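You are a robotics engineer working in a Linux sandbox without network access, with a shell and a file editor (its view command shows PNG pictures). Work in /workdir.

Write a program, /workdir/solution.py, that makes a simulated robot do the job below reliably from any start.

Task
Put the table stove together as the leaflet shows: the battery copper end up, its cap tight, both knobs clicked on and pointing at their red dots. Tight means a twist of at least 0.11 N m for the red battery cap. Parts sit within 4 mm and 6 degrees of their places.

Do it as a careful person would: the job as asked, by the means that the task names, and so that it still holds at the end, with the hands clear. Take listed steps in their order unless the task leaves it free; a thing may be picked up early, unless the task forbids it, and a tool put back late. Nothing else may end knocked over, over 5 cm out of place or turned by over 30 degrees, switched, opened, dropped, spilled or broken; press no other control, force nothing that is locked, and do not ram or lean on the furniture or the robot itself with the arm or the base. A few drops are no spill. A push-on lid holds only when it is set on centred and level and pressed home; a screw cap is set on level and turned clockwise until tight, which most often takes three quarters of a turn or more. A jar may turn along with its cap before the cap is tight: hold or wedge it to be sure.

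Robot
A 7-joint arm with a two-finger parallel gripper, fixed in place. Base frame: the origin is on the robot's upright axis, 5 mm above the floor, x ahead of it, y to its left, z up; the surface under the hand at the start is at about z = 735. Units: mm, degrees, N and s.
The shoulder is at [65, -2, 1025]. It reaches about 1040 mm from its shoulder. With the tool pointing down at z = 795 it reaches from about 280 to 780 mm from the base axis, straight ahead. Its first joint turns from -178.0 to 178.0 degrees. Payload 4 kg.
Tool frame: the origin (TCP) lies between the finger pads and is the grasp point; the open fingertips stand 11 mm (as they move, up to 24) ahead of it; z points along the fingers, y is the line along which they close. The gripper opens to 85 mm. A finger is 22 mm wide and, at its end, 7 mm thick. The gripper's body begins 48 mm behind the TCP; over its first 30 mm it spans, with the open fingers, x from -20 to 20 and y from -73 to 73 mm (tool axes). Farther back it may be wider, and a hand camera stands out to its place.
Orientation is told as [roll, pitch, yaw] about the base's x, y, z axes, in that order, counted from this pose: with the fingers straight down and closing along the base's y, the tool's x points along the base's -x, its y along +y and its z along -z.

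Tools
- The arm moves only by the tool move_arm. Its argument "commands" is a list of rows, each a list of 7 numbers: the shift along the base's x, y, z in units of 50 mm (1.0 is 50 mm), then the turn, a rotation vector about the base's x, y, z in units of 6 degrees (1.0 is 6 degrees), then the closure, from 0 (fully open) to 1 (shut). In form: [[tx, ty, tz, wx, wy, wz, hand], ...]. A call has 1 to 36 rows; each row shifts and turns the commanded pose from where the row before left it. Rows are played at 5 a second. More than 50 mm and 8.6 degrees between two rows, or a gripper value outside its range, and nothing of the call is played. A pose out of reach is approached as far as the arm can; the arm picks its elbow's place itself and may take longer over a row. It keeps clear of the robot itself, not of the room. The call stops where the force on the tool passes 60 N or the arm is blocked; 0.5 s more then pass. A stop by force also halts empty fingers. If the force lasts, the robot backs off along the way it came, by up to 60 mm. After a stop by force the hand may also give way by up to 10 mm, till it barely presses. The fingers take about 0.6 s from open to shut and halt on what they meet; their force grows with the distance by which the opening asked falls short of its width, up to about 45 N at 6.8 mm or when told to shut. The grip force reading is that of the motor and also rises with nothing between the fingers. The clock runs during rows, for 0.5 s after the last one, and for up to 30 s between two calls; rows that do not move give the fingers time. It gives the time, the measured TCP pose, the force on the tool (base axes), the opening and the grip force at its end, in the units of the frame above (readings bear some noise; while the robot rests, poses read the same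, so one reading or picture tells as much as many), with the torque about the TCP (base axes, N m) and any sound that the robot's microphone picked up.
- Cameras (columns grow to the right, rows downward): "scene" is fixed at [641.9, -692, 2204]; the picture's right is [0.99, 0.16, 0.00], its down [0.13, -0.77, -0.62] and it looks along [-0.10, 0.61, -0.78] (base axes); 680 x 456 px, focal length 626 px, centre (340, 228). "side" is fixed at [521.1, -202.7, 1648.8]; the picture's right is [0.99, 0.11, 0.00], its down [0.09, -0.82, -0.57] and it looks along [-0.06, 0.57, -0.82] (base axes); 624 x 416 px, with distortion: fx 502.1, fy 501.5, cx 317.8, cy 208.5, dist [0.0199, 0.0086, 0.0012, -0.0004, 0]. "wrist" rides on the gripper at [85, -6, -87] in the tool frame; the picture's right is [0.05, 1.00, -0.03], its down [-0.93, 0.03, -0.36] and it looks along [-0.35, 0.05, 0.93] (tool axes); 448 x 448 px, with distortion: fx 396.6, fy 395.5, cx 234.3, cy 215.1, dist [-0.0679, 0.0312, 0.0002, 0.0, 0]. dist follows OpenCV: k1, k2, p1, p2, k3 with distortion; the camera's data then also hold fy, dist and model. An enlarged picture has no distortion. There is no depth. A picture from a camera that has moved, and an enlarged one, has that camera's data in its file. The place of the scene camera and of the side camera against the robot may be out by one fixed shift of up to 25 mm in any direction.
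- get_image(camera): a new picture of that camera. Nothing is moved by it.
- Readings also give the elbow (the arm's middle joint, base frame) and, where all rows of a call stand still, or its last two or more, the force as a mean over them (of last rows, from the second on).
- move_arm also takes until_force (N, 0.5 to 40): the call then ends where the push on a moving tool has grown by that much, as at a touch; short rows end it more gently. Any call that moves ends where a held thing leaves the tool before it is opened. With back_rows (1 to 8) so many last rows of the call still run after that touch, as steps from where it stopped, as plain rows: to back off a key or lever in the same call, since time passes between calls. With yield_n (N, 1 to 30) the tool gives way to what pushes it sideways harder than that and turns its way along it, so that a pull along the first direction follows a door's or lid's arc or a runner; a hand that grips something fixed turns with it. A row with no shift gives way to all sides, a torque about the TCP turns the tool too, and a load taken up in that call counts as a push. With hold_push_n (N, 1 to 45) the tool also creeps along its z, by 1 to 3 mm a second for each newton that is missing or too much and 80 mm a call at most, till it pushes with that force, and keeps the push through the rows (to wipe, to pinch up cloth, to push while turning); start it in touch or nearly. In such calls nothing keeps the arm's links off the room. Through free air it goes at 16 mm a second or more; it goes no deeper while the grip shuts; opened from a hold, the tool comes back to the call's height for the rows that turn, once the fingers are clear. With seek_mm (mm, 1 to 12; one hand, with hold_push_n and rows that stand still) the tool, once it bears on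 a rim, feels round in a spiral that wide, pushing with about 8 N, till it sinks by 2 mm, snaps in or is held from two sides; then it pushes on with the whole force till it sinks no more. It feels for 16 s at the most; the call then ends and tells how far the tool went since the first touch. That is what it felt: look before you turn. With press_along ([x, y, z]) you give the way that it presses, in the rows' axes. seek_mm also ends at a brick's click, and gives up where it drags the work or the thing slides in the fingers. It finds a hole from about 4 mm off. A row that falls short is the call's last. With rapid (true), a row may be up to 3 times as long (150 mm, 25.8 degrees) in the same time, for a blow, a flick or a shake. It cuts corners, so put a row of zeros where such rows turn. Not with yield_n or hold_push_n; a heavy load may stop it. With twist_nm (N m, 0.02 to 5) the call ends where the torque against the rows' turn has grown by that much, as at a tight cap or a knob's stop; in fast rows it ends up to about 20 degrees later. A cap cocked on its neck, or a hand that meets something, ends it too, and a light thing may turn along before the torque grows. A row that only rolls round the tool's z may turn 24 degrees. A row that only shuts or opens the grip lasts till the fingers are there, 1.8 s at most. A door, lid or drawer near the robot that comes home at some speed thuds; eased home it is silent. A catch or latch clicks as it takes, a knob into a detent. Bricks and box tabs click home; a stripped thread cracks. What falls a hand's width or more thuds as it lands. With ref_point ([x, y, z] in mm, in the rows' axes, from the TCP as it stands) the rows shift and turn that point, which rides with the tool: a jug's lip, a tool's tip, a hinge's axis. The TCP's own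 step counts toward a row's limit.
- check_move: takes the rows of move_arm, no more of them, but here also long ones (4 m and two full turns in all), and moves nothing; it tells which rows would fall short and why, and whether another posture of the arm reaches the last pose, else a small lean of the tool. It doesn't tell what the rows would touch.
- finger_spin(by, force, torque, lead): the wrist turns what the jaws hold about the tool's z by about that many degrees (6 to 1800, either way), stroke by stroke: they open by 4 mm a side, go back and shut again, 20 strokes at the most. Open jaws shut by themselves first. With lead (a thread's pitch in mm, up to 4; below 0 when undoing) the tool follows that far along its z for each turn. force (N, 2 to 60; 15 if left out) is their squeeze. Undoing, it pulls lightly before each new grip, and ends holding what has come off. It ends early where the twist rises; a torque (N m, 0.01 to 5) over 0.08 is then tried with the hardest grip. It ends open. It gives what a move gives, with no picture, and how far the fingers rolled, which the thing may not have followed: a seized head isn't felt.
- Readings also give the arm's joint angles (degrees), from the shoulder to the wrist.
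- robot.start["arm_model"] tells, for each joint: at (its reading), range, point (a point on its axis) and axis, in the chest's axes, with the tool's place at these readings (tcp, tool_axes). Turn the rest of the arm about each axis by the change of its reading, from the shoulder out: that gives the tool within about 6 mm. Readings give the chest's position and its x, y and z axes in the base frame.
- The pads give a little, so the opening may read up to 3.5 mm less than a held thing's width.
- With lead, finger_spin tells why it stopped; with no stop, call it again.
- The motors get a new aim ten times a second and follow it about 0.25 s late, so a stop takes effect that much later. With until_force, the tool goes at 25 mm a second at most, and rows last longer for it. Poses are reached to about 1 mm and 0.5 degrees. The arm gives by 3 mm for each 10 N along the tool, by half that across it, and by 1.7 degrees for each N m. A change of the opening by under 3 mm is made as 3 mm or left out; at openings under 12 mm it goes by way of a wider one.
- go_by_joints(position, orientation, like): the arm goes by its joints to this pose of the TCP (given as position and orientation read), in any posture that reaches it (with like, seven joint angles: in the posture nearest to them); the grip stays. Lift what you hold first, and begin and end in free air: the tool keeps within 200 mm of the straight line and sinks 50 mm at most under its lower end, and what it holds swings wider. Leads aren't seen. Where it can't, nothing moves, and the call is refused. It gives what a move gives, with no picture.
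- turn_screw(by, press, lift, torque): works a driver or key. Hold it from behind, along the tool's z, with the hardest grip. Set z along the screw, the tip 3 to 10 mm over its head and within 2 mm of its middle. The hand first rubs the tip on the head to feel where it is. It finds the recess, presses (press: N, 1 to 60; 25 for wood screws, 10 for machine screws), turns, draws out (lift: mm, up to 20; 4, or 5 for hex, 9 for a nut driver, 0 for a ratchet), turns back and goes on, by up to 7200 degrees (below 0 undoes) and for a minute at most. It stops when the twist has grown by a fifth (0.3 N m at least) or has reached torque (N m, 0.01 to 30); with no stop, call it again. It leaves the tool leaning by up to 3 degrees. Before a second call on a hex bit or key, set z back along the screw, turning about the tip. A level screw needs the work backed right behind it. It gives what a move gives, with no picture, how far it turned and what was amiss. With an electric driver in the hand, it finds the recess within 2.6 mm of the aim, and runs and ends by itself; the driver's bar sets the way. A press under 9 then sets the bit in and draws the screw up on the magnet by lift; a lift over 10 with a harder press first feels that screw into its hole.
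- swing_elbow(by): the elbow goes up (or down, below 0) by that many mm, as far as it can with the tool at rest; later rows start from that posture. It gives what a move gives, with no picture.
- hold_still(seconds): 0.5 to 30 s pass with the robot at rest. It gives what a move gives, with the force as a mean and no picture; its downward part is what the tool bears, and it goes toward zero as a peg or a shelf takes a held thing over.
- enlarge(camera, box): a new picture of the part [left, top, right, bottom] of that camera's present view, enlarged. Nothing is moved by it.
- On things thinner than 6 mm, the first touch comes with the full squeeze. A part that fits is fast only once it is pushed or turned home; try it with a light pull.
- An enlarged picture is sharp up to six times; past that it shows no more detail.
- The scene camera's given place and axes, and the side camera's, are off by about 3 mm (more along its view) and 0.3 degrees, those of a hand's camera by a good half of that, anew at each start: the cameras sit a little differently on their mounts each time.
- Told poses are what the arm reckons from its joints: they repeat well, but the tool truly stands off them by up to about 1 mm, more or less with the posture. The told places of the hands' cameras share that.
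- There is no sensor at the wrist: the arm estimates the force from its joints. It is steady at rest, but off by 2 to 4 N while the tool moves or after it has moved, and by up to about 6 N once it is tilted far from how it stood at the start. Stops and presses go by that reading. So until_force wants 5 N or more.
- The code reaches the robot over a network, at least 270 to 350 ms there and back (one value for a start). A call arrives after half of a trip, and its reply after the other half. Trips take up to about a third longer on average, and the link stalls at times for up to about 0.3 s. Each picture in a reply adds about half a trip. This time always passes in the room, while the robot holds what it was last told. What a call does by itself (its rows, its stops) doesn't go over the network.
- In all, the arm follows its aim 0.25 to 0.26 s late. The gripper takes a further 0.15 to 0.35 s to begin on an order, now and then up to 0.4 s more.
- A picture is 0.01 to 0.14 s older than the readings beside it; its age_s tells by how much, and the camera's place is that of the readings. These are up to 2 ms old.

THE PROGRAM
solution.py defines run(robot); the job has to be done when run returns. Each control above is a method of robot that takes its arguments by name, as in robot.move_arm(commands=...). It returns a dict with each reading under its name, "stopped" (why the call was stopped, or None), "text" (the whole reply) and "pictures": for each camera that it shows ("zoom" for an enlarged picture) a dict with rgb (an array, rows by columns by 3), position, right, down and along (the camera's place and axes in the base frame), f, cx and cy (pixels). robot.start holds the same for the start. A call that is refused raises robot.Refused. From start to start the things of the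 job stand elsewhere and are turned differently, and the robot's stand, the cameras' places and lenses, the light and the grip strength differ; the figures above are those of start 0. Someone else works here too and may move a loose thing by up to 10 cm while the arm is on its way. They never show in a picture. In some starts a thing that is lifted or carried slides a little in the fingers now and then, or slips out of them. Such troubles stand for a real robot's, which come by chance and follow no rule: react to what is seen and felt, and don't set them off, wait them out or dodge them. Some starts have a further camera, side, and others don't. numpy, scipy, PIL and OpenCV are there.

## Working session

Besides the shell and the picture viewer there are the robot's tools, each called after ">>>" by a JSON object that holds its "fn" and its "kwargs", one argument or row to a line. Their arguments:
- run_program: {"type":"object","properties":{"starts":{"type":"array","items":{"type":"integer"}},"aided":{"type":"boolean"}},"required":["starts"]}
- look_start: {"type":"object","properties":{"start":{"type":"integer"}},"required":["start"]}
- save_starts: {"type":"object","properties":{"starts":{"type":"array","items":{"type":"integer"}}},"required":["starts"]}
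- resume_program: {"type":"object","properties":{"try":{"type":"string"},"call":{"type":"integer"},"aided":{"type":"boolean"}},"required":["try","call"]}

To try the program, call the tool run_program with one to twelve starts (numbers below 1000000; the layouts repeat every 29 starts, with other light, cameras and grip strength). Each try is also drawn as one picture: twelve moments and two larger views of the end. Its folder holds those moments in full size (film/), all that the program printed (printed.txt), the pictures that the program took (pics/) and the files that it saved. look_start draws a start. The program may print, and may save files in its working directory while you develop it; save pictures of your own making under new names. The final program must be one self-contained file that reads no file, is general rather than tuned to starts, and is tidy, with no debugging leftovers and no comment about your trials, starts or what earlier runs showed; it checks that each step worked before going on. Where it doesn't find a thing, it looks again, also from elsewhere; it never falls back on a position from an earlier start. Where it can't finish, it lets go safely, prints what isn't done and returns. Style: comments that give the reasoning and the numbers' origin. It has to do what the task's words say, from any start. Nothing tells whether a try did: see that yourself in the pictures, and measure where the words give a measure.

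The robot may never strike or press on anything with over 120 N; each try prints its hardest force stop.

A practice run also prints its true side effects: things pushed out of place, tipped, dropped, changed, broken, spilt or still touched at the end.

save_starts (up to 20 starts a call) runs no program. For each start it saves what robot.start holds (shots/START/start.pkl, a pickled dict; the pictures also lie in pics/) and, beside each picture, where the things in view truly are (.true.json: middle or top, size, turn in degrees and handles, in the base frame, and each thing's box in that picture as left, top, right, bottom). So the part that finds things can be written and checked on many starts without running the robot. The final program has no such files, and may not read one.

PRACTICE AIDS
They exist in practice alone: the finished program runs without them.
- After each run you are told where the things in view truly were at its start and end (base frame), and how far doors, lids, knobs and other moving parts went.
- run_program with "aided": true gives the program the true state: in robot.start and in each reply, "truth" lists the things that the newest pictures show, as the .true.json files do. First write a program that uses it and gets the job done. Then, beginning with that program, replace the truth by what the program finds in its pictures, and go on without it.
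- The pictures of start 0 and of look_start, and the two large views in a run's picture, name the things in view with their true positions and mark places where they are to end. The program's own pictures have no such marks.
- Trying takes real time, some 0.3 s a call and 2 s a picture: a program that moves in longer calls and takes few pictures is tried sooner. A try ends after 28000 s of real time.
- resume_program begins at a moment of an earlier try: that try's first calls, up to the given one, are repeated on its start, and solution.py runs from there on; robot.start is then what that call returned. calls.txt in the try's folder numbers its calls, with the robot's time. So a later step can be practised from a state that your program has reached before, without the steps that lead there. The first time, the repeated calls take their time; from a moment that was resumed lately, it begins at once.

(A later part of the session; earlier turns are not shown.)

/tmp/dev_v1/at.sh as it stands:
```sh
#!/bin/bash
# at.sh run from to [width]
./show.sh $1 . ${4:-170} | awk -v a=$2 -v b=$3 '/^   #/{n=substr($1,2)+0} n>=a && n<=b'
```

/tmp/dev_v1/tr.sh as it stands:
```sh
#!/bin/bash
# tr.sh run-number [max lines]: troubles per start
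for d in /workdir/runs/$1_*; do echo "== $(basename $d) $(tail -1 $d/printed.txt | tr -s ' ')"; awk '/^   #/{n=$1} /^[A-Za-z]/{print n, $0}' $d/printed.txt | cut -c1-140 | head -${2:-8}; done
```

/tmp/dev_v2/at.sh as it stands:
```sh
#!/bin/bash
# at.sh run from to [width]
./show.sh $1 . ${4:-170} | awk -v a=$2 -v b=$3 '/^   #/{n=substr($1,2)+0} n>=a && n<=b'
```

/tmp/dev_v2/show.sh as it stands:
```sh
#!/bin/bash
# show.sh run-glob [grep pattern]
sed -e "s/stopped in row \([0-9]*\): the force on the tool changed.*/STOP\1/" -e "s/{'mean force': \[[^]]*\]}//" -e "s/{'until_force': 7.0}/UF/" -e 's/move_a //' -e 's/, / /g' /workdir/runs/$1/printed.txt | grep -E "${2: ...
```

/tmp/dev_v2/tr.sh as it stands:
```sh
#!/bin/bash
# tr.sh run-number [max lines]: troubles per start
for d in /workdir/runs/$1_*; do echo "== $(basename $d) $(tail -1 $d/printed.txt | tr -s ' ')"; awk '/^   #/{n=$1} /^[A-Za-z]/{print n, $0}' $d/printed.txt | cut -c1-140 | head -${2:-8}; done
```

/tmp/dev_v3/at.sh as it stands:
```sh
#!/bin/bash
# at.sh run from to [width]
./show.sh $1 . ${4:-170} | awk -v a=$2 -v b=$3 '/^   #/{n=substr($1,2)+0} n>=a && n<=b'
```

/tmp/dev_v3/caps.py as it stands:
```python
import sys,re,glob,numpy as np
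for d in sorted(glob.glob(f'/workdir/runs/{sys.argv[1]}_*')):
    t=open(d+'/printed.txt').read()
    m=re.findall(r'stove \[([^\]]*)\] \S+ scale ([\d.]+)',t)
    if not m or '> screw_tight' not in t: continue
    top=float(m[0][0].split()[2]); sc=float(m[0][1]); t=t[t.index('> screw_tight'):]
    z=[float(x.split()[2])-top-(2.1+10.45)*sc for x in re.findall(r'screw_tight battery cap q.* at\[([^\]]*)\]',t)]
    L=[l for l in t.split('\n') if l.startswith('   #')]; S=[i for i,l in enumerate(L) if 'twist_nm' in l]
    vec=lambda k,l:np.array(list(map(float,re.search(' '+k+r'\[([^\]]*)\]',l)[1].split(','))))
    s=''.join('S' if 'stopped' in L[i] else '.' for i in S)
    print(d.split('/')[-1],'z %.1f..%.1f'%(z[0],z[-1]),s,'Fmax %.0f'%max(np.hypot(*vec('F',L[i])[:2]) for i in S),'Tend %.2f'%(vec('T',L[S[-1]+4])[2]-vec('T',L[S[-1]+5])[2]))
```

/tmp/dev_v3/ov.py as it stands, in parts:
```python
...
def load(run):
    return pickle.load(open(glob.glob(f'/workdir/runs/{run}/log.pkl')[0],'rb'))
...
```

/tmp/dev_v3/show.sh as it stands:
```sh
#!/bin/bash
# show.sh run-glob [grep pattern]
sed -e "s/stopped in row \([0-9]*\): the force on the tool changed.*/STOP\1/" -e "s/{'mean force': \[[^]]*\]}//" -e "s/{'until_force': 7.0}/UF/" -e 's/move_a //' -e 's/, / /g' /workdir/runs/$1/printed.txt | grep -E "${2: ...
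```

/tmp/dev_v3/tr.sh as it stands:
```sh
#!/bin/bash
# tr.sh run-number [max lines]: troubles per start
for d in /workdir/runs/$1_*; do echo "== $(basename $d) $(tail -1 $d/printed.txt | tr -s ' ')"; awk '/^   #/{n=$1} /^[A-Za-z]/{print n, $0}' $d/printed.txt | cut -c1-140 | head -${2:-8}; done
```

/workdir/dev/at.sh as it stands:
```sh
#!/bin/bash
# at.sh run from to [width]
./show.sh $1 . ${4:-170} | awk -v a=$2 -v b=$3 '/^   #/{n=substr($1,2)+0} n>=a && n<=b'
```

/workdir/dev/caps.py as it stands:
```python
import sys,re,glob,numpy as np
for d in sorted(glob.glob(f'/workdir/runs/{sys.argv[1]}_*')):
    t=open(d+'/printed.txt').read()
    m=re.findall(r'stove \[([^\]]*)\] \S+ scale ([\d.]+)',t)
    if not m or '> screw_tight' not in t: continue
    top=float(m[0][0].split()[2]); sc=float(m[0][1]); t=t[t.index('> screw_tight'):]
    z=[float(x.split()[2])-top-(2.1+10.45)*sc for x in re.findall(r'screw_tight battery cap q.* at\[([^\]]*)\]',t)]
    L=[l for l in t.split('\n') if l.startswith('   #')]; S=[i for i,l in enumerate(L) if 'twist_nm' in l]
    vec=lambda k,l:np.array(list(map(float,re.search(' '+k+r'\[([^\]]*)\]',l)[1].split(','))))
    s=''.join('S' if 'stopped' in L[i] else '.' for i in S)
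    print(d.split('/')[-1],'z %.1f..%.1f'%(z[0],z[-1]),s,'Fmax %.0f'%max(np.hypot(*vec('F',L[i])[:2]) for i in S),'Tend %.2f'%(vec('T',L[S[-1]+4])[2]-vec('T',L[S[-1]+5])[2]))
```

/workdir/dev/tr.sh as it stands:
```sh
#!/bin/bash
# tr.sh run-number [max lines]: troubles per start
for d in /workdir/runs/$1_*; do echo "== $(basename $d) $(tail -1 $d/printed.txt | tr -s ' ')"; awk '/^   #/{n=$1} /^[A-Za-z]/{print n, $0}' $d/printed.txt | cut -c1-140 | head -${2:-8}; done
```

>>> {"fn": "run_program", "kwargs": {
  "starts": [2,5,6,8,11,12,14,15],
  "aided": true
}}

```text
start 2: the program ran to its end; ended at 752 s after 396 calls; force stops 0; side effects: none; picture: runs/018_start2/film.png
truly, at the start (base frame, mm): table stove middle [334.0, 502.0, 776.0], turned -41.0 degrees; drip bowl middle [-34.0, 675.0, 752.0], turned 76.0 degrees; large burner head middle [292.0, 756.0, 750.0], turned 87.0 degrees; large flame ring middle [158.0, 663.0, 751.0], turned -5.0 degrees; large burner lid middle [91.0, 594.0, 752.0], turned -51.0 degrees; iron pot stand middle [183.0, 848.0, 771.0], turned -36.0 degrees; drip bowl middle [654.0, 173.0, 752.0], turned 31.0 degrees; small burner head middle [617.0, 503.0, 745.0], turned -81.0 degrees; small flame ring middle [512.0, 250.0, 751.0], turned 53.0 degrees; small burner lid middle [563.0, 356.0, 752.0], turned 23.0 degrees; iron pot stand middle [744.0, 391.0, 771.0], turned 48.0 degrees; battery middle [519.0, 172.0, 769.0], turned 20.0 degrees; stove knob middle [68.0, 541.0, 757.0], turned -25.0 degrees; stove knob middle [436.0, 228.0, 757.0], turned 174.0 degrees; red battery cap middle [544.0, 110.0, 752.0], turned 68.0 degrees; grey draining board middle [591.0, 288.0, 740.0], turned -38.0 degrees
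truly, at the end (base frame, mm): table stove middle [334.0, 502.0, 776.0], turned -41.0 degrees; drip bowl middle [295.0, 575.0, 803.0], turned 34.0 degrees; large burner head middle [295.0, 575.0, 815.0], turned 106.0 degrees; large flame ring middle [296.0, 576.0, 825.0], turned -15.0 degrees; large burner lid middle [296.0, 576.0, 832.0], turned -65.0 degrees; iron pot stand middle [294.0, 576.0, 824.0], turned -40.0 degrees; drip bowl middle [410.0, 475.0, 803.0], turned 51.0 degrees; small burner head middle [411.0, 476.0, 815.0], turned -61.0 degrees; small flame ring middle [412.0, 476.0, 825.0], turned 72.0 degrees; small burner lid middle [412.0, 476.0, 832.0], turned 42.0 degrees; iron pot stand middle [411.0, 475.0, 824.0], turned 49.0 degrees; battery middle [378.0, 365.0, 791.0], turned 64.0 degrees; stove knob middle [244.0, 468.0, 809.0], turned -41.0 degrees; stove knob middle [314.0, 409.0, 809.0], turned -40.0 degrees; red battery cap middle [377.0, 365.0, 809.0], turned -91.0 degrees; table stove leaflet middle [604.0, 723.0, 860.0], turned -32.0 degrees
                                                                                                                                                                                                                                                                                                                                                                                                                                                                                                                                                                                                                                                                                                                                                                                                                                                                                                                                                                                                                                                                                                                                                                                                                                                                                                                                                           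                                                                                                                                                                                                                                                                                                                                                                                                                                                                                                                                                                                                                                                                                                                                                                                                                                                                                                                                                                                                                                                                                                                                                                                                  
 END calls 396 t 751.8 cpu 57 mem 351

start 5: the program ran to its end; ended at 782 s after 414 calls; force stops 0; side effects: none; picture: runs/018_start5/film.png
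truly, at the start (base frame, mm): table stove middle [427.0, 429.0, 782.0], turned -38.0 degrees; drip bowl middle [96.0, 665.0, 758.0], turned 48.0 degrees; large burner head middle [184.0, 533.0, 760.0], turned 84.0 degrees; large flame ring middle [262.0, 580.0, 757.0], turned 110.0 degrees; large burner lid middle [357.0, 664.0, 758.0], turned -156.0 degrees; iron pot stand middle [271.0, 794.0, 776.0], turned 24.0 degrees; drip bowl middle [694.0, 117.0, 758.0], turned 4.0 degrees; small burner head middle [776.0, 410.0, 750.0], turned -151.0 degrees; small flame ring middle [550.0, 263.0, 757.0], turned -156.0 degrees; small burner lid middle [651.0, 292.0, 758.0], turned -131.0 degrees; iron pot stand middle [853.0, 298.0, 777.0], turned -49.0 degrees; battery middle [538.0, 115.0, 776.0], turned 87.0 degrees; stove knob middle [170.0, 408.0, 759.0], turned 73.0 degrees; stove knob middle [490.0, 188.0, 763.0], turned -136.0 degrees; red battery cap middle [595.0, 81.0, 762.0], turned 16.0 degrees; grey draining board middle [673.0, 214.0, 746.0], turned -47.0 degrees
truly, at the end (base frame, mm): table stove middle [427.0, 429.0, 782.0], turned -38.0 degrees; drip bowl middle [386.0, 499.0, 809.0], turned 11.0 degrees; large burner head middle [385.0, 500.0, 821.0], turned 77.0 degrees; large flame ring middle [385.0, 500.0, 831.0], turned 105.0 degrees; large burner lid middle [384.0, 501.0, 838.0], turned -164.0 degrees; iron pot stand middle [386.0, 499.0, 830.0], turned -38.0 degrees; drip bowl middle [505.0, 406.0, 809.0], turned 25.0 degrees; small burner head middle [506.0, 405.0, 821.0], turned -129.0 degrees; small flame ring middle [506.0, 406.0, 831.0], turned -134.0 degrees; small burner lid middle [506.0, 405.0, 838.0], turned -108.0 degrees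; iron pot stand middle [506.0, 406.0, 830.0], turned -38.0 degrees; battery middle [477.0, 293.0, 797.0], turned 107.0 degrees; stove knob middle [338.0, 390.0, 815.0], turned -38.0 degrees; stove knob middle [411.0, 333.0, 815.0], turned -38.0 degrees; red battery cap middle [477.0, 292.0, 814.0], turned 66.0 degrees; table stove leaflet middle [588.0, 712.0, 865.0], turned -32.0 degrees
                                                                                                                                                                                                                                                                                                                                                                                                                                                                                                                                                                                                                                                                                                                                                                                                                                                                                                                                                                                                                                                                                                                                                                                                                                                                                                                                                                                                                                                                                                                                                                                                                                                                                                                                                                                                                                                                                                                                                                                                                                                                                       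                                                                                                                                                                                                                                                                                                                                                                                                                                                                     
 END calls 414 t 781.5 cpu 165 mem 350

start 6: the program ran to its end; ended at 708 s after 395 calls; force stops 0; side effects: none; picture: runs/018_start6/film.png
truly, at the start (base frame, mm): table stove middle [584.0, 292.0, 781.0], turned 25.0 degrees; drip bowl middle [210.0, 517.0, 756.0], turned -152.0 degrees; large burner head middle [551.0, 542.0, 758.0], turned -2.0 degrees; large flame ring middle [323.0, 410.0, 755.0], turned 137.0 degrees; large burner lid middle [441.0, 498.0, 756.0], turned 68.0 degrees; iron pot stand middle [443.0, 640.0, 778.0], turned -150.0 degrees; drip bowl middle [750.0, -50.0, 756.0], turned -105.0 degrees; small burner head middle [849.0, 161.0, 758.0], turned -9.0 degrees; small flame ring middle [769.0, 87.0, 755.0], turned 38.0 degrees; small burner lid middle [690.0, 80.0, 756.0], turned 56.0 degrees; iron pot stand middle [933.0, 26.0, 778.0], turned 90.0 degrees; battery middle [635.0, -32.0, 774.0], turned -76.0 degrees; stove knob middle [687.0, -123.0, 762.0], turned -72.0 degrees; stove knob middle [598.0, 62.0, 762.0], turned 54.0 degrees; red battery cap middle [330.0, 338.0, 760.0], turned 41.0 degrees
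truly, at the end (base frame, mm): table stove middle [584.0, 292.0, 781.0], turned 25.0 degrees; drip bowl middle [502.0, 287.0, 808.0], turned 175.0 degrees; large burner head middle [502.0, 287.0, 820.0], turned -7.0 degrees; large flame ring middle [503.0, 288.0, 831.0], turned 102.0 degrees; large burner lid middle [503.0, 288.0, 838.0], turned 63.0 degrees; iron pot stand middle [502.0, 287.0, 830.0], turned -155.0 degrees; drip bowl middle [642.0, 352.0, 808.0], turned -49.0 degrees; small burner head middle [643.0, 351.0, 820.0], turned 17.0 degrees; small flame ring middle [643.0, 351.0, 831.0], turned 61.0 degrees; small burner lid middle [643.0, 352.0, 838.0], turned 81.0 degrees; iron pot stand middle [643.0, 351.0, 830.0], turned 115.0 degrees; battery middle [730.0, 274.0, 796.0], turned -53.0 degrees; stove knob middle [662.0, 234.0, 814.0], turned 25.0 degrees; stove knob middle [578.0, 195.0, 814.0], turned 25.0 degrees; red battery cap middle [729.0, 273.0, 814.0], turned -9.0 degrees; table stove leaflet middle [858.0, 434.0, 871.0], turned -50.0 degrees
                                                                                                                                                                                                                                                                                                                                                                                                                                                                                                                                                                                                                                                                                                                                                                                                                                                                                                                                                                                                                                                                                                                                                                                                                                                                                                                                                             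                                                                                                                                                                                                                                                                                                                                                                                                                                                                                                                                                                                                                                                                                                                                                                                                                                                                                                                                                                                                                                                                                                                                                                                                
 END calls 395 t 708.0 cpu 46 mem 352

start 8: the program ran to its end; ended at 938 s after 493 calls; force stops 0; side effects: none; picture: runs/018_start8/film.png
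truly, at the start (base frame, mm): table stove middle [493.0, 182.0, 780.0], turned 16.0 degrees; drip bowl middle [204.0, 487.0, 756.0], turned -6.0 degrees; large burner head middle [486.0, 482.0, 756.0], turned -88.0 degrees; large flame ring middle [300.0, 375.0, 755.0], turned 19.0 degrees; large burner lid middle [397.0, 406.0, 756.0], turned 118.0 degrees; iron pot stand middle [351.0, 519.0, 777.0], turned -173.0 degrees; drip bowl middle [702.0, -187.0, 756.0], turned -110.0 degrees; small burner head middle [735.0, 70.0, 758.0], turned 145.0 degrees; small flame ring middle [677.0, -33.0, 755.0], turned -132.0 degrees; small burner lid middle [583.0, -101.0, 756.0], turned -83.0 degrees; iron pot stand middle [851.0, -97.0, 777.0], turned -6.0 degrees; battery middle [565.0, -193.0, 764.0], turned 50.0 degrees; stove knob middle [235.0, 316.0, 761.0], turned -168.0 degrees; stove knob middle [520.0, -93.0, 761.0], turned -120.0 degrees; red battery cap middle [623.0, -189.0, 759.0], turned -108.0 degrees; green draining board middle [321.0, 437.0, 744.0], turned -57.0 degrees
truly, at the end (base frame, mm): table stove middle [493.0, 182.0, 780.0], turned 16.0 degrees; drip bowl middle [410.0, 189.0, 808.0], turned -78.0 degrees; large burner head middle [409.0, 188.0, 820.0], turned -134.0 degrees; large flame ring middle [409.0, 189.0, 830.0], turned -25.0 degrees; large burner lid middle [410.0, 189.0, 837.0], turned 105.0 degrees; iron pot stand middle [411.0, 189.0, 829.0], turned -164.0 degrees; drip bowl middle [559.0, 233.0, 808.0], turned -28.0 degrees; small burner head middle [559.0, 233.0, 820.0], turned 161.0 degrees; small flame ring middle [558.0, 232.0, 830.0], turned -115.0 degrees; small burner lid middle [558.0, 232.0, 837.0], turned -37.0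 degrees; iron pot stand middle [559.0, 233.0, 829.0], turned 17.0 degrees; battery middle [633.0, 142.0, 795.0], turned -75.0 degrees; stove knob middle [562.0, 113.0, 814.0], turned 17.0 degrees; stove knob middle [472.0, 86.0, 814.0], turned 17.0 degrees; red battery cap middle [634.0, 143.0, 813.0], turned -126.0 degrees; table stove leaflet middle [833.0, 359.0, 868.0], turned -42.0 degrees
                                                                                                                                                                                                                                                                                                                                                                                                                                                                                                                                                                                                                                                                                                                                                                                                                                                                                                                                                                                                                                                                                                                                                                                                                                                                                                                                                                                                                                                                                                                                                                                                                                                                                                                                                                                                                                                                                                                                                                                                                                                                                 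                                                                                                                                                                                                                                                                                                                                                                                                                                                                            
 END calls 493 t 937.4 cpu 93 mem 354

start 11: the program ran to its end; ended at 773 s after 426 calls; force stops 0; side effects: none; picture: runs/018_start11/film.png
truly, at the start (base frame, mm): table stove middle [432.0, 418.0, 778.0], turned 140.0 degrees; drip bowl middle [78.0, 561.0, 755.0], turned -88.0 degrees; large burner head middle [369.0, 757.0, 747.0], turned -94.0 degrees; large flame ring middle [173.0, 516.0, 754.0], turned 32.0 degrees; large burner lid middle [253.0, 630.0, 755.0], turned 92.0 degrees; iron pot stand middle [211.0, 744.0, 775.0], turned 115.0 degrees; drip bowl middle [643.0, 124.0, 755.0], turned -78.0 degrees; small burner head middle [673.0, 362.0, 757.0], turned 68.0 degrees; small flame ring middle [625.0, 264.0, 754.0], turned -67.0 degrees; small burner lid middle [556.0, 252.0, 755.0], turned -167.0 degrees; iron pot stand middle [784.0, 251.0, 775.0], turned -49.0 degrees; battery middle [564.0, 110.0, 772.0], turned 43.0 degrees; stove knob middle [130.0, 465.0, 760.0], turned -119.0 degrees; stove knob middle [471.0, 177.0, 760.0], turned -109.0 degrees; red battery cap middle [569.0, 41.0, 754.0], turned 5.0 degrees; grey draining board middle [653.0, 201.0, 743.0], turned -42.0 degrees
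truly, at the end (base frame, mm): table stove middle [432.0, 418.0, 778.0], turned 140.0 degrees; drip bowl middle [357.0, 444.0, 804.0], turned -130.0 degrees; large burner head middle [472.0, 349.0, 815.0], turned -134.0 degrees; large flame ring middle [472.0, 348.0, 825.0], turned -7.0 degrees; large burner lid middle [472.0, 349.0, 832.0], turned 52.0 degrees; iron pot stand middle [356.0, 444.0, 824.0], turned 51.0 degrees; drip bowl middle [472.0, 349.0, 804.0], turned -59.0 degrees; small burner head middle [357.0, 443.0, 815.0], turned 89.0 degrees; small flame ring middle [357.0, 443.0, 825.0], turned -46.0 degrees; small burner lid middle [357.0, 443.0, 832.0], turned -141.0 degrees; iron pot stand middle [472.0, 349.0, 824.0], turned -40.0 degrees; battery middle [388.0, 551.0, 792.0], turned 92.0 degrees; stove knob middle [450.0, 509.0, 810.0], turned 140.0 degrees; stove knob middle [519.0, 453.0, 810.0], turned 140.0 degrees; red battery cap middle [388.0, 551.0, 809.0], turned 110.0 degrees; green draining board middle [182.0, 642.0, 743.0], turned -44.0 degrees
                                                                                                                                                                                                                                                                                                                                                                                                                                                                                                                                                                                                                                                                                                                                                                                                                                                                                                                                                                                                                                                                                                                                                                                                                                                                                                                                                      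                                                                                                                                                                                                                                                                                                                                                                                                                                                                                                                                                                                                                                                                                                                                                                                                                                                                                                                                                                                                                                                                                                                                                                                                       
 END calls 426 t 772.5 cpu 54 mem 352

start 12: the program ran to its end; ended at 724 s after 381 calls; force stops 0; side effects: none; picture: runs/018_start12/film.png
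truly, at the start (base frame, mm): table stove middle [481.0, 297.0, 790.0], turned -47.0 degrees; drip bowl middle [112.0, 522.0, 765.0], turned 145.0 degrees; large burner head middle [478.0, 564.0, 763.0], turned -55.0 degrees; large flame ring middle [326.0, 483.0, 764.0], turned 124.0 degrees; large burner lid middle [261.0, 425.0, 765.0], turned 67.0 degrees; iron pot stand middle [345.0, 660.0, 786.0], turned -169.0 degrees; drip bowl middle [648.0, -71.0, 765.0], turned -119.0 degrees; small burner head middle [738.0, 134.0, 767.0], turned 140.0 degrees; small flame ring middle [646.0, 72.0, 764.0], turned 52.0 degrees; small burner lid middle [579.0, -129.0, 765.0], turned 75.0 degrees; iron pot stand middle [784.0, 32.0, 786.0], turned -161.0 degrees; battery middle [596.0, 2.0, 783.0], turned 65.0 degrees; stove knob middle [176.0, 361.0, 767.0], turned -35.0 degrees; stove knob middle [488.0, -12.0, 770.0], turned 159.0 degrees; red battery cap middle [522.0, -93.0, 764.0], turned 90.0 degrees; green draining board middle [268.0, 536.0, 753.0], turned -55.0 degrees
truly, at the end (base frame, mm): table stove middle [481.0, 297.0, 790.0], turned -47.0 degrees; drip bowl middle [451.0, 372.0, 817.0], turned 128.0 degrees; large burner head middle [451.0, 373.0, 829.0], turned -42.0 degrees; large flame ring middle [451.0, 372.0, 839.0], turned 106.0 degrees; large burner lid middle [451.0, 373.0, 846.0], turned 50.0 degrees; iron pot stand middle [451.0, 373.0, 838.0], turned 133.0 degrees; drip bowl middle [555.0, 260.0, 817.0], turned -77.0 degrees; small burner head middle [555.0, 260.0, 829.0], turned 152.0 degrees; small flame ring middle [555.0, 260.0, 839.0], turned 65.0 degrees; small burner lid middle [556.0, 261.0, 846.0], turned 117.0 degrees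; iron pot stand middle [555.0, 261.0, 838.0], turned -138.0 degrees; battery middle [508.0, 155.0, 805.0], turned 81.0 degrees; stove knob middle [388.0, 273.0, 823.0], turned -47.0 degrees; stove knob middle [450.0, 206.0, 823.0], turned -48.0 degrees; red battery cap middle [508.0, 154.0, 822.0], turned -89.0 degrees; table stove leaflet middle [715.0, 497.0, 879.0], turned -52.0 degrees
                                                                                                                                                                                                                                                                                                                                                                                                                                                                                                                                                                                                                                                                                                                                                                                                                                                                                                                                                                                                                                                                                                                                                                                                                                                                                                                                                                                                                                                                                                                                                                                                                                                                                                                                                                                                                                                                                                                                                                                                                                                                                      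                                                                                                                                                                                                                                                                                                                                                                                                                                                                      
 END calls 381 t 723.6 cpu 114 mem 352

start 14: the program ran to its end; ended at 701 s after 387 calls; force stops 0; side effects: none; picture: runs/018_start14/film.png
truly, at the start (base frame, mm): table stove middle [446.0, 359.0, 780.0], turned -44.0 degrees; drip bowl middle [76.0, 545.0, 756.0], turned -81.0 degrees; large burner head middle [427.0, 629.0, 758.0], turned -130.0 degrees; large flame ring middle [330.0, 544.0, 755.0], turned -175.0 degrees; large burner lid middle [247.0, 519.0, 756.0], turned 66.0 degrees; iron pot stand middle [284.0, 790.0, 774.0], turned -167.0 degrees; drip bowl middle [696.0, 72.0, 756.0], turned 171.0 degrees; small burner head middle [700.0, 381.0, 753.0], turned 145.0 degrees; small flame ring middle [630.0, 250.0, 755.0], turned -160.0 degrees; small burner lid middle [587.0, 146.0, 756.0], turned -151.0 degrees; iron pot stand middle [808.0, 189.0, 778.0], turned -89.0 degrees; battery middle [645.0, 137.0, 774.0], turned -152.0 degrees; stove knob middle [143.0, 417.0, 762.0], turned 99.0 degrees; stove knob middle [655.0, -10.0, 762.0], turned -108.0 degrees; red battery cap middle [529.0, 61.0, 760.0], turned 137.0 degrees; grey draining board middle [684.0, 138.0, 744.0], turned -45.0 degrees
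truly, at the end (base frame, mm): table stove middle [446.0, 359.0, 780.0], turned -44.0 degrees; drip bowl middle [412.0, 434.0, 807.0], turned -94.0 degrees; large burner head middle [411.0, 434.0, 819.0], turned -145.0 degrees; large flame ring middle [412.0, 434.0, 829.0], turned 171.0 degrees; large burner lid middle [412.0, 434.0, 836.0], turned 53.0 degrees; iron pot stand middle [412.0, 434.0, 828.0], turned 137.0 degrees; drip bowl middle [522.0, 328.0, 807.0], turned -175.0 degrees; small burner head middle [522.0, 328.0, 819.0], turned 131.0 degrees; small flame ring middle [523.0, 328.0, 829.0], turned -143.0 degrees; small burner lid middle [523.0, 328.0, 836.0], turned -133.0 degrees; iron pot stand middle [521.0, 327.0, 828.0], turned -43.0 degrees; battery middle [482.0, 220.0, 795.0], turned -137.0 degrees; stove knob middle [355.0, 330.0, 813.0], turned -44.0 degrees; stove knob middle [421.0, 266.0, 813.0], turned -43.0 degrees; red battery cap middle [482.0, 219.0, 813.0], turned -138.0 degrees; table stove leaflet middle [712.0, 597.0, 863.0], turned -47.0 degrees
                                                                                                                                                                                                                                                                                                                                                                                                                                                                                                                                                                                                                                                                                                                                                                                                                                                                                                                                                                                                                                                                                                                                                                                                                                                                                                                                                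                                                                                                                                                                                                                                                                                                                                                                                                                                                                                                                                                                                                                                                                                                                                                                                                                                                                                                                                                                                                                                                                                                                                                                                                             
 END calls 387 t 701.1 cpu 53 mem 351

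start 15: the program ran to its end; ended at 738 s after 388 calls; force stops 0; side effects: none; picture: runs/018_start15/film.png
truly, at the start (base frame, mm): table stove middle [236.0, 450.0, 775.0], turned -121.0 degrees; drip bowl middle [-152.0, 517.0, 750.0], turned 75.0 degrees; large burner head middle [162.0, 668.0, 752.0], turned 155.0 degrees; large flame ring middle [66.0, 577.0, 749.0], turned 8.0 degrees; large burner lid middle [-4.0, 548.0, 750.0], turned 38.0 degrees; iron pot stand middle [26.0, 730.0, 772.0], turned -10.0 degrees; drip bowl middle [634.0, 200.0, 749.0], turned 101.0 degrees; small burner head middle [537.0, 498.0, 743.0], turned -8.0 degrees; small flame ring middle [491.0, 305.0, 749.0], turned -38.0 degrees; small burner lid middle [430.0, 365.0, 750.0], turned -172.0 degrees; iron pot stand middle [632.0, 390.0, 772.0], turned -128.0 degrees; battery middle [474.0, 187.0, 768.0], turned -12.0 degrees; stove knob middle [10.0, 391.0, 751.0], turned 120.0 degrees; stove knob middle [363.0, 269.0, 755.0], turned 151.0 degrees; red battery cap middle [498.0, 122.0, 754.0], turned -94.0 degrees; green draining board middle [1.0, 597.0, 738.0], turned -30.0 degrees
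truly, at the end (base frame, mm): table stove middle [236.0, 450.0, 775.0], turned -121.0 degrees; drip bowl middle [222.0, 369.0, 802.0], turned 13.0 degrees; large burner head middle [301.0, 500.0, 814.0], turned 124.0 degrees; large flame ring middle [300.0, 500.0, 824.0], turned -23.0 degrees; large burner lid middle [300.0, 501.0, 831.0], turned 6.0 degrees; iron pot stand middle [222.0, 370.0, 823.0], turned -31.0 degrees; drip bowl middle [302.0, 501.0, 802.0], turned 157.0 degrees; small burner head middle [222.0, 368.0, 814.0], turned 21.0 degrees; small flame ring middle [222.0, 368.0, 824.0], turned -10.0 degrees; small burner lid middle [222.0, 368.0, 831.0], turned -141.0 degrees; iron pot stand middle [302.0, 502.0, 823.0], turned -121.0 degrees; battery middle [106.0, 384.0, 789.0], turned 44.0 degrees; stove knob middle [187.0, 533.0, 808.0], turned -121.0 degrees; stove knob middle [139.0, 454.0, 808.0], turned -121.0 degrees; red battery cap middle [107.0, 384.0, 807.0], turned 81.0 degrees; green draining board middle [1.0, 597.0, 738.0], turned -30.0 degrees
                                                                                                                                                                                                                                                                                                                                                                                                                                                                                                                                                                                                                                                                                                                                                                                                                                                                                                                                                                                                                                                                                                                                                                                                                                                                                                                                                       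                                                                                                                                                                                                                                                                                                                                                                                                                                                                                                                                                                                                                                                                                                                                                                                                                                                                                                                                                                                                                                                                                                                                                                                                      
 END calls 388 t 738.3 cpu 68 mem 368
```

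```bash
cd /workdir/dev; ls ../runs/018_start8; ./tr.sh 018 12; grep -h "hold_push" ../runs/018_*/printed.txt | grep -o "hold_push_n': [0-9]*\|snap\|seek_mm" | sort | uniq -c; python3 caps.py 018
```

```text
calls.txt
film
film.png
log.pkl
pics
printed.txt
solution.py
== 018_start11  END calls 426 t 772.5 cpu 54 mem 352
#69 drip bowl: the fingers missed the drip bowl
#82 drip bowl: the fingers missed the drip bowl
#424 The stove is put together.
== 018_start12  END calls 381 t 723.6 cpu 114 mem 352
#379 The stove is put together.
== 018_start14  END calls 387 t 701.1 cpu 53 mem 351
#385 The stove is put together.
== 018_start15  END calls 388 t 738.3 cpu 68 mem 368
#3 drip bowl: the arm stopped in row 5: the arm was blocked (arm near the robot's body); the commanded pose is now the measured one
#386 The stove is put together.
== 018_start2  END calls 396 t 751.8 cpu 57 mem 351
#46 drip bowl: the drip bowl is no longer where it was
#394 The stove is put together.
== 018_start5  END calls 414 t 781.5 cpu 165 mem 350
#176 small burner lid: the small burner lid is no longer where it was
#412 The stove is put together.
== 018_start6  END calls 395 t 708.0 cpu 46 mem 352
#393 The stove is put together.
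== 018_start8  END calls 493 t 937.4 cpu 93 mem 354
#49 drip bowl: the boss isn't where it was
#115 drip bowl: the arm stopped in row 11: the held thing left the tool; the commanded pose is now the measured one
#167 small burner head: the arm stopped in row 1: the held thing left the tool; the commanded pose is now the measured one
#349 battery: the arm stopped in row 8: the held thing left the tool; the commanded pose is now the measured one
#491 The stove is put together.
     16 hold_push_n': 20
     14 hold_push_n': 32
      2 hold_push_n': 45
      2 hold_push_n': 8
      2 seek_mm
     16 snap
018_start11 z 5.6..0.2 ...........SSS Fmax 3 Tend 0.42
018_start12 z 5.5..0.6 ..........SSS Fmax 5 Tend 0.41
018_start14 z 5.6..0.2 ...........SS Fmax 5 Tend 0.50
018_start15 z 5.1..0.1 ..........SSS Fmax 4 Tend 0.58
018_start2 z 5.3..0.4 ..........SS Fmax 4 Tend 0.55
018_start5 z 5.2..-0.1 ...........SSS Fmax 4 Tend 0.53
018_start6 z 6.1..0.3 ............SSS Fmax 5 Tend 0.18
018_start8 z 6.1..0.2 ............SSS Fmax 4 Tend 0.41
```

```bash
cd /workdir/dev && ./at.sh 018_start15 0 6 150; echo; ./at.sh 018_start11 62 92 170; echo; ./at.sh 018_start8 44 52 170
```

```text
> calibrate #0
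   #1 1.2 n1  p[75.3 412.1 1036.9] o[0.0 0.0 0.0] F[0.1 -0.1 -0.1] T[0.0 0.01 -0.01] g45.2/0.0 j[-1 74 92]  
  calib [ 2.7 -0.9 -0.2]
> do drip bowl #2
   #3 4.2 n14  p[67.1 430.7 1074.0] o[3.2 4.2 -12.9] F[1.6 1.0 -0.7] T[-0.24 0.24 -0.01] g85.0/0.0 j[ 0 77 81] stopped in row 5: the arm was blocked (
drip bowl: the arm stopped in row 5: the arm was blocked (arm near the robot's body); the commanded pose is now the measured one
   #4 7.5 n12  p[29.1 521.0 1248.5] o[-15.8 25.7 -79.7] F[-0.4 -0.8 -0.4] T[0.01 0.0 0.01] g85.0/0.1 j[ 2 88 22]  {'the forearm leant on something up 

   #62 101.8 n1  p[122.5 576.3 905.7] o[0.0 0.1 -150.1] F[0.5 0.7 1.8] T[0.07 0.16 0.0] g84.8/0.0 j[-20  69 -64]  
  v16 search drip bowl q0.69 s1.00 c1.0 at[ 77.3 559.5 754.8] tilt 0.3  err[-0.7 -1.5 -0.2] truetilt 0
  v16 search drip bowl q0.15 s1.00 c1.0 at[ 37.3 486.5 769.4] tilt 27.0  err[-40.7 -74.5  14.4] truetilt 0
  v17 measure_part drip bowl q0.73 s1.00 c1.0 at[ 77.2 559.7 754.5] tilt 0.2 d[-0.1  0.2 -0.3] [ 0.1 -0.2  0. ] err[-0.8 -1.3 -0.5] truetilt 0
  v17 search drip bowl q0.73 s1.00 c1.0 at[ 77.2 559.7 754.5] tilt 0.2  err[-0.8 -1.3 -0.5] truetilt 0
  v17 search drip bowl q0.32 s1.00 c1.0 at[ 80.6 561.3 749. ] tilt 171.0  err[ 2.6  0.3 -6. ] truetilt 0
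> plan  #64
  plan 0.6s ('cost 0.77' 'width 3.5' 'lean pick 23 drop 22' array([27.3 47.2 30.3]))
   #65 110.6 n12  p[112.3 620.7 819.9] o[22.4 -0.2 149.9] F[0.6 0.8 1.8] T[-0.12 0.0 0.1] g15.5/0.1 j[  41  117 -113]  
   #66 111.7 swing_ n0 {'by': 300} p[112.3 620.7 820.0] o[22.4 -0.2 149.9] F[0.6 0.7 1.8] T[-0.1 0.0 0.09] g15.5/0.0 j[  41  117 -113]  {'out of reach approached as far a
  v18 pick drip bowl q0.75 s0.92 c1.0 at[ 76.5 561.1 755.4] tilt 0.1 d[-0.7  1.5  1. ] [-0.1  0.1  0. ] err[-1.5  0.1  0.4] truetilt 0
   #68 113.3 n3 UF p[112.3 620.7 820.0] o[22.4 -0.2 149.9] F[0.5 0.7 1.7] T[-0.12 0.0 0.1] g15.5/0.1 j[  41  117 -113]  {'out of reach approached as far as the arm can': 
   #69 114.5 n1  p[112.3 620.7 820.0] o[22.4 -0.2 149.9] F[0.5 0.8 1.7] T[-0.13 0.0 0.1] g0.0/38.4 j[  41  117 -113]  
drip bowl: the fingers missed the drip bowl
   #70 115.9 n1  p[112.3 620.7 820.0] o[22.4 -0.2 149.9] F[0.6 0.8 1.7] T[-0.14 0.01 0.11] g16.0/0.0 j[  41  117 -113]  
   #71 118.5 n3  p[115.4 619.3 840.6] o[22.0 -0.4 149.9] F[1.3 0.8 1.8] T[-0.05 0.15 -0.01] g16.0/0.0 j[  41  118 -114]  {'out of reach approached as far as the arm can':
   #72 119.8 n2  p[116.3 607.3 862.2] o[22.2 -0.4 149.8] F[1.0 -0.4 2.0] T[0.21 0.16 0.0] g16.0/0.0 j[  42  114 -106]  
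   #73 122.4 n7  p[118.8 541.1 909.0] o[0.2 0.1 165.0] F[1.0 -0.2 1.3] T[0.1 0.17 -0.01] g16.0/0.1 j[ 51  73 -72]  
   #74 124.7 swing_ n0 {'by': 300} p[119.7 541.0 909.4] o[0.2 0.2 165.0] F[1.2 0.7 1.1] T[-0.08 0.14 -0.04] g16.0/0.0 j[ 16  65 -91]  {'out of reach approached as far as 
   #75 126.7 n1  p[119.7 540.9 909.2] o[0.2 0.2 165.0] F[1.3 0.6 1.1] T[-0.05 0.18 -0.05] g85.3/0.2 j[ 16  66 -91]  
  v19 search drip bowl q0.74 s1.00 c1.0 at[ 76.1 560.5 754.1] tilt 0.4  err[-1.9 -0.5 -0.9] truetilt 0
  v19 search drip bowl q0.13 s0.96 c1.0 at[ 37.  614.5 758.6] tilt 16.7  err[-41.   53.5   3.6] truetilt 0
  v20 measure_part drip bowl q0.86 s1.00 c1.0 at[ 76.3 560.5 754.7] tilt 0.2 d[0.2 0.1 0.5] [-0.4 -0.2  0. ] err[-1.7 -0.5 -0.3] truetilt 0
  v20 search drip bowl q0.86 s1.00 c1.0 at[ 76.3 560.5 754.7] tilt 0.2  err[-1.7 -0.5 -0.3] truetilt 0
  v20 search drip bowl q0.27 s1.00 c1.0 at[ 78.6 565.  751.9] tilt 170.4  err[ 0.6  4.  -3.1] truetilt 0
> plan  #77
  plan 0.6s ('cost 0.78' 'width 3.5' 'lean pick 23 drop 22' array([27.3 47.2 30.3]))
   #78 134.1 n7  p[112.7 620.1 818.6] o[22.3 0.3 149.9] F[1.4 0.6 1.9] T[-0.01 0.3 0.0] g15.5/0.1 j[  44  117 -113]  
   #79 135.2 swing_ n0 {'by': 300} p[112.6 620.2 819.0] o[22.2 0.3 149.9] F[1.3 0.6 1.7] T[-0.01 0.28 0.0] g15.5/0.1 j[  44  117 -113]  {'out of reach approached as far a
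  v21 pick drip bowl q0.71 s0.92 c1.0 at[ 76.4 561.1 755.5] tilt 0.2 d[0.1 0.6 1. ] [-0.1  0.1  0. ] err[-1.6  0.1  0.5] truetilt 0
   #81 136.7 n3 UF p[112.6 620.2 818.9] o[22.3 0.3 149.9] F[1.4 0.6 1.8] T[0.0 0.3 0.0] g15.5/0.0 j[  44  117 -113]  {'out of reach approached as far as the arm can': 'ro
   #82 138.3 n1  p[112.6 620.2 818.9] o[22.3 0.3 149.9] F[1.3 0.6 1.8] T[0.01 0.29 0.01] g0.0/34.1 j[  44  117 -113]  
drip bowl: the fingers missed the drip bowl
   #83 139.8 n1  p[112.6 620.2 818.9] o[22.3 0.3 149.9] F[1.4 0.5 1.9] T[0.02 0.28 -0.02] g16.0/0.0 j[  44  117 -113]  
   #84 142.3 n3  p[115.4 619.0 839.6] o[22.0 0.2 149.8] F[1.1 -0.2 0.8] T[0.04 0.29 -0.01] g16.0/0.1 j[  43  118 -114]  {'out of reach approached as far as the arm can': 
   #85 143.7 n2  p[117.5 607.4 860.6] o[22.3 0.4 149.8] F[0.5 1.6 1.0] T[-0.2 0.15 0.07] g16.0/0.0 j[  45  115 -106]  
   #86 146.4 n7  p[117.3 540.6 910.0] o[-0.1 0.0 165.1] F[1.1 0.3 0.8] T[0.08 0.4 0.05] g16.0/0.0 j[ 53  73 -71]  
   #87 148.4 swing_ n0 {'by': 300} p[117.7 540.7 909.2] o[-0.1 0.0 165.1] F[0.9 0.1 0.6] T[0.11 0.21 0.19] g16.0/0.1 j[ 27  66 -85]  {'out of reach approached as far as t
   #88 150.3 n1  p[117.7 540.9 909.3] o[-0.1 0.0 165.1] F[0.9 0.2 0.7] T[0.1 0.21 0.18] g85.3/0.0 j[ 27  66 -85]  
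  v22 search drip bowl q0.73 s1.00 c1.0 at[ 76.5 560.6 754.3] tilt 0.2  err[-1.5 -0.4 -0.7] truetilt 0
  v22 search drip bowl q0.17 s0.88 c1.0 at[ 38.9 623.2 771.5] tilt 32.5  err[-39.1  62.2  16.5] truetilt 0
  v23 measure_part drip bowl q0.85 s1.00 c1.0 at[ 76.5 560.7 754.5] tilt 0.3 d[0.1 0.1 0.2] [-0.4 -0.   0. ] err[-1.5 -0.3 -0.5] truetilt 0
  v23 search drip bowl q0.85 s1.00 c1.0 at[ 76.6 560.7 754.5] tilt 0.2  err[-1.4 -0.3 -0.5] truetilt 0
  v23 search drip bowl q0.34 s1.00 c1.0 at[ 74.6 561.3 758.4] tilt 173.3  err[-3.4  0.3  3.4] truetilt 0
> plan  #90
  plan 0.6s ('cost 0.78' 'width 3.5' 'lean pick 23 drop 22' array([27.3 47.2 30.3]))
   #91 156.1 n7  p[112.5 619.2 824.9] o[22.4 -0.1 149.9] F[0.9 0.2 3.3] T[0.1 0.12 -0.02] g15.5/0.1 j[  25  116 -113]  {'out of reach approached as far as the arm can': '
  v24 pick drip bowl q0.72 s0.92 c1.0 at[ 76.6 561.1 755.1] tilt 0.2 d[0.1 0.4 0.7] [-0.1  0.1  0. ] err[-1.4  0.1  0.1] truetilt 0

   #44 77.7 swing_ n0 {'by': 300} p[269.6 449.4 820.7] o[-22.3 -0.1 -120.3] F[1.1 -1.2 -0.2] T[0.16 0.2 0.05] g15.6/0.0 j[-9 48 22]  {'out of reach approached as far as t
  v12 pick drip bowl q0.80 s0.92 c1.0 at[204.6 486.2 755.5] tilt 0.3 d[-1.  -0.6 -0.2] [ 0.1 -0.2  0. ] err[ 0.6 -0.8 -0.5] truetilt 0
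   #46 81.2 n3 UF p[253.3 457.7 778.9] o[-22.3 -0.1 -119.7] F[1.1 -1.8 1.2] T[0.29 0.13 0.13] g15.6/0.1 j[-10  42  23]  
   #47 82.7 n1  p[253.4 457.8 779.2] o[-22.4 -0.1 -119.8] F[0.8 -1.1 1.4] T[0.22 0.17 0.14] g4.9/39.1 j[-10  42  23]  
   #48 84.4 n1 {'until_force': 14.0} p[253.2 457.7 799.6] o[-22.2 -0.1 -119.8] F[0.9 -1.4 0.4] T[0.27 0.18 -0.04] g4.9/39.4 j[-10  45  22]  
   #49 88.0 n14  p[395.8 132.5 884.6] o[-22.4 0.0 166.7] F[0.7 1.5 0.7] T[-0.28 0.03 0.01] g4.9/39.4 j[ 7 37 19]  
  v13 after drip bowl q0.77 s0.70 c1.0 at[408.6 188.  860.7] tilt 0.5 d[-0.3  0.5 -0.9] [-0.2 -0.4 -0.2] err[-0.4 -0.  -0.3] truetilt 1
  v13 line_up boss q0.68 s0.09 c1.0 at[408.6 187.2 811. ] tilt 0.0 d[-1.2 -0.4  0. ] [-0. -0. -0.] 
drip bowl: the boss isn't where it was
   #51 89.8 n1  p[395.8 132.8 884.6] o[-22.4 0.0 166.7] F[0.7 1.4 0.8] T[-0.28 0.03 0.01] g4.9/39.4 j[ 7 37 19]  
   #52 92.5 n2 {'until_force': 14.0} p[396.3 132.9 930.5] o[-22.4 0.0 166.7] F[1.0 0.4 0.6] T[-0.06 -0.02 -0.01] g4.9/39.5 j[10 45  9]  
> set_aside  #52
```

```bash
cd /workdir/dev && grep -h "leant\|blocked" ../runs/01[4-8]_*/printed.txt | cut -c1-420; grep -l "leant" ../runs/*/printed.txt; grep -c "out of reach" ../runs/01[78]_*/printed.txt;  grep "out of reach" ../runs/01[78]_*/printed.txt | grep -v swing_ | sed 's/F\[.*j\[/j[/' | cut -c9-150; sed -n 1,8p ../runs/018_start15/calls.txt | cut -c1-300; python3 - <<'EOF'
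import pickle,numpy as np
np.set_printoptions(precision=2,suppress=True,linewidth=200)
s=pickle.load(open('/workdir/shots/15/start.pkl','rb'))
for k,v in s['arm_model'].items(): print(k,np.array(v).tolist())
print(s['position'],s['joint angles'],s['elbow'],s['chest position'])
EOF
```

```text
   #437 770.5 move_a n7  p[-130.0, 548.2, 972.8] o[-3.1, -5.8, -62.7] F[1.7, -1.7, 4.8] T[0.19, 0.12, -0.22] g42.5/0.1 j[-29  91  -2] stopped in row 5: the arm was blocked (hand on something outside); the commanded pose is now the measured one {'stops so far': '2, the hardest at 63 N'}
battery: the arm stopped in row 5: the arm was blocked (hand on something outside); the commanded pose is now the measured one
   #440 775.0 move_a n7  p[-132.7, 555.4, 1005.3] o[-2.2, -3.0, -66.9] F[5.7, -3.5, 1.9] T[0.25, 0.37, -0.19] g46.0/0.1 j[-28  92  -5] stopped in row 5: the arm was blocked (hand on something outside); the commanded pose is now the measured one {'stops so far': '3, the hardest at 63 N'}
battery: the arm stopped in row 5: the arm was blocked (hand on something outside); the commanded pose is now the measured one
   #3 4.2 move_a n14  p[67.1, 430.7, 1074.0] o[3.2, 4.2, -12.9] F[1.6, 1.0, -0.7] T[-0.24, 0.24, -0.01] g85.0/0.0 j[ 0 77 81] stopped in row 5: the arm was blocked (arm near the robot's body); the commanded pose is now the measured one {'stops so far': 1}
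drip bowl: the arm stopped in row 5: the arm was blocked (arm near the robot's body); the commanded pose is now the measured one
   #4 7.5 move_a n12  p[29.1, 521.0, 1248.5] o[-15.8, 25.7, -79.7] F[-0.4, -0.8, -0.4] T[0.01, 0.0, 0.01] g85.0/0.1 j[ 2 88 22]  {'the forearm leant on something, up to 7 N': '', 'stops so far': 1}
../runs/018_start15/printed.txt
../runs/017_start0/printed.txt:4
../runs/017_start1/printed.txt:7
../runs/017_start13/printed.txt:5
../runs/017_start16/printed.txt:4
../runs/017_start17/printed.txt:4
../runs/017_start3/printed.txt:4
../runs/017_start4/printed.txt:2
../runs/017_start9/printed.txt:1
../runs/018_start11/printed.txt:16
../runs/018_start12/printed.txt:2
../runs/018_start14/printed.txt:6
../runs/018_start15/printed.txt:1
../runs/018_start2/printed.txt:5
../runs/018_start5/printed.txt:11
../runs/018_start6/printed.txt:5
../runs/018_start8/printed.txt:4
018_start11/printed.txt:   #68 113.3 move_a n3 {'until_force': 7.0} p[112.3, 620.7, 820.0] o[22.4, -0.2, 149.9] j[  41  117 -113]  {'out of re
018_start11/printed.txt:   #71 118.5 move_a n3  p[115.4, 619.3, 840.6] o[22.0, -0.4, 149.9] j[  41  118 -114]  {'out of reach, approached as f
018_start11/printed.txt:   #81 136.7 move_a n3 {'until_force': 7.0} p[112.6, 620.2, 818.9] o[22.3, 0.3, 149.9] j[  44  117 -113]  {'out of rea
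018_start11/printed.txt:   #84 142.3 move_a n3  p[115.4, 619.0, 839.6] o[22.0, 0.2, 149.8] j[  43  118 -114]  {'out of reach, approached as fa
018_start11/printed.txt:   #91 156.1 move_a n7  p[112.5, 619.2, 824.9] o[22.4, -0.1, 149.9] j[  25  116 -113]  {'out of reach, approached as f
1 1.2 s move_arm
2 1.5 s enlarge
3 4.2 s move_arm
4 7.5 s move_arm
5 7.8 s enlarge
6 8.3 s enlarge
7 8.8 s enlarge
8 9.4 s enlarge
at [87.07, 15.12, -0.79, 90.52, 0.21, 74.34, 92.1]
range [[-175.0, 175.0], [-126.0, 126.0], [-175.0, 175.0], [2.0, 145.0], [-175.0, 175.0], [-117.0, 117.0], [-175.0, 175.0]]
point [[60.0, 0.0, -128.4], [65.4, -0.3, 0.0], [74.5, 54.2, 203.1], [71.0, 109.2, 406.2], [72.0, 310.0, 350.1], [75.6, 412.0, 321.5], [75.4, 412.1, 154.1]]
axis [[0.0, 0.0, 1.0], [-0.9987, 0.0512, 0.0], [-0.0133, -0.2604, -0.9654], [-0.9993, 0.0379, 0.0036], [-0.0356, -0.9623, 0.2695], [-0.9993, 0.0369, 0.0001], [0.0, -0.0004, 1.0]]
slides [False, False, False, False, False, False, False]
tcp [75.4, 412.1, 12.0]
tool_axes [[-1.0, 0.0003, 0.0], [0.0003, 1.0, 0.0004], [0.0, 0.0004, -1.0]]
[75.4, 412.1, 1036.7] [87.1, 15.1, -0.8, 90.5, 0.2, 74.3, 92.1] [71.0, 109.0, 1431.0] [0.0, -0.0, 1024.7]
```

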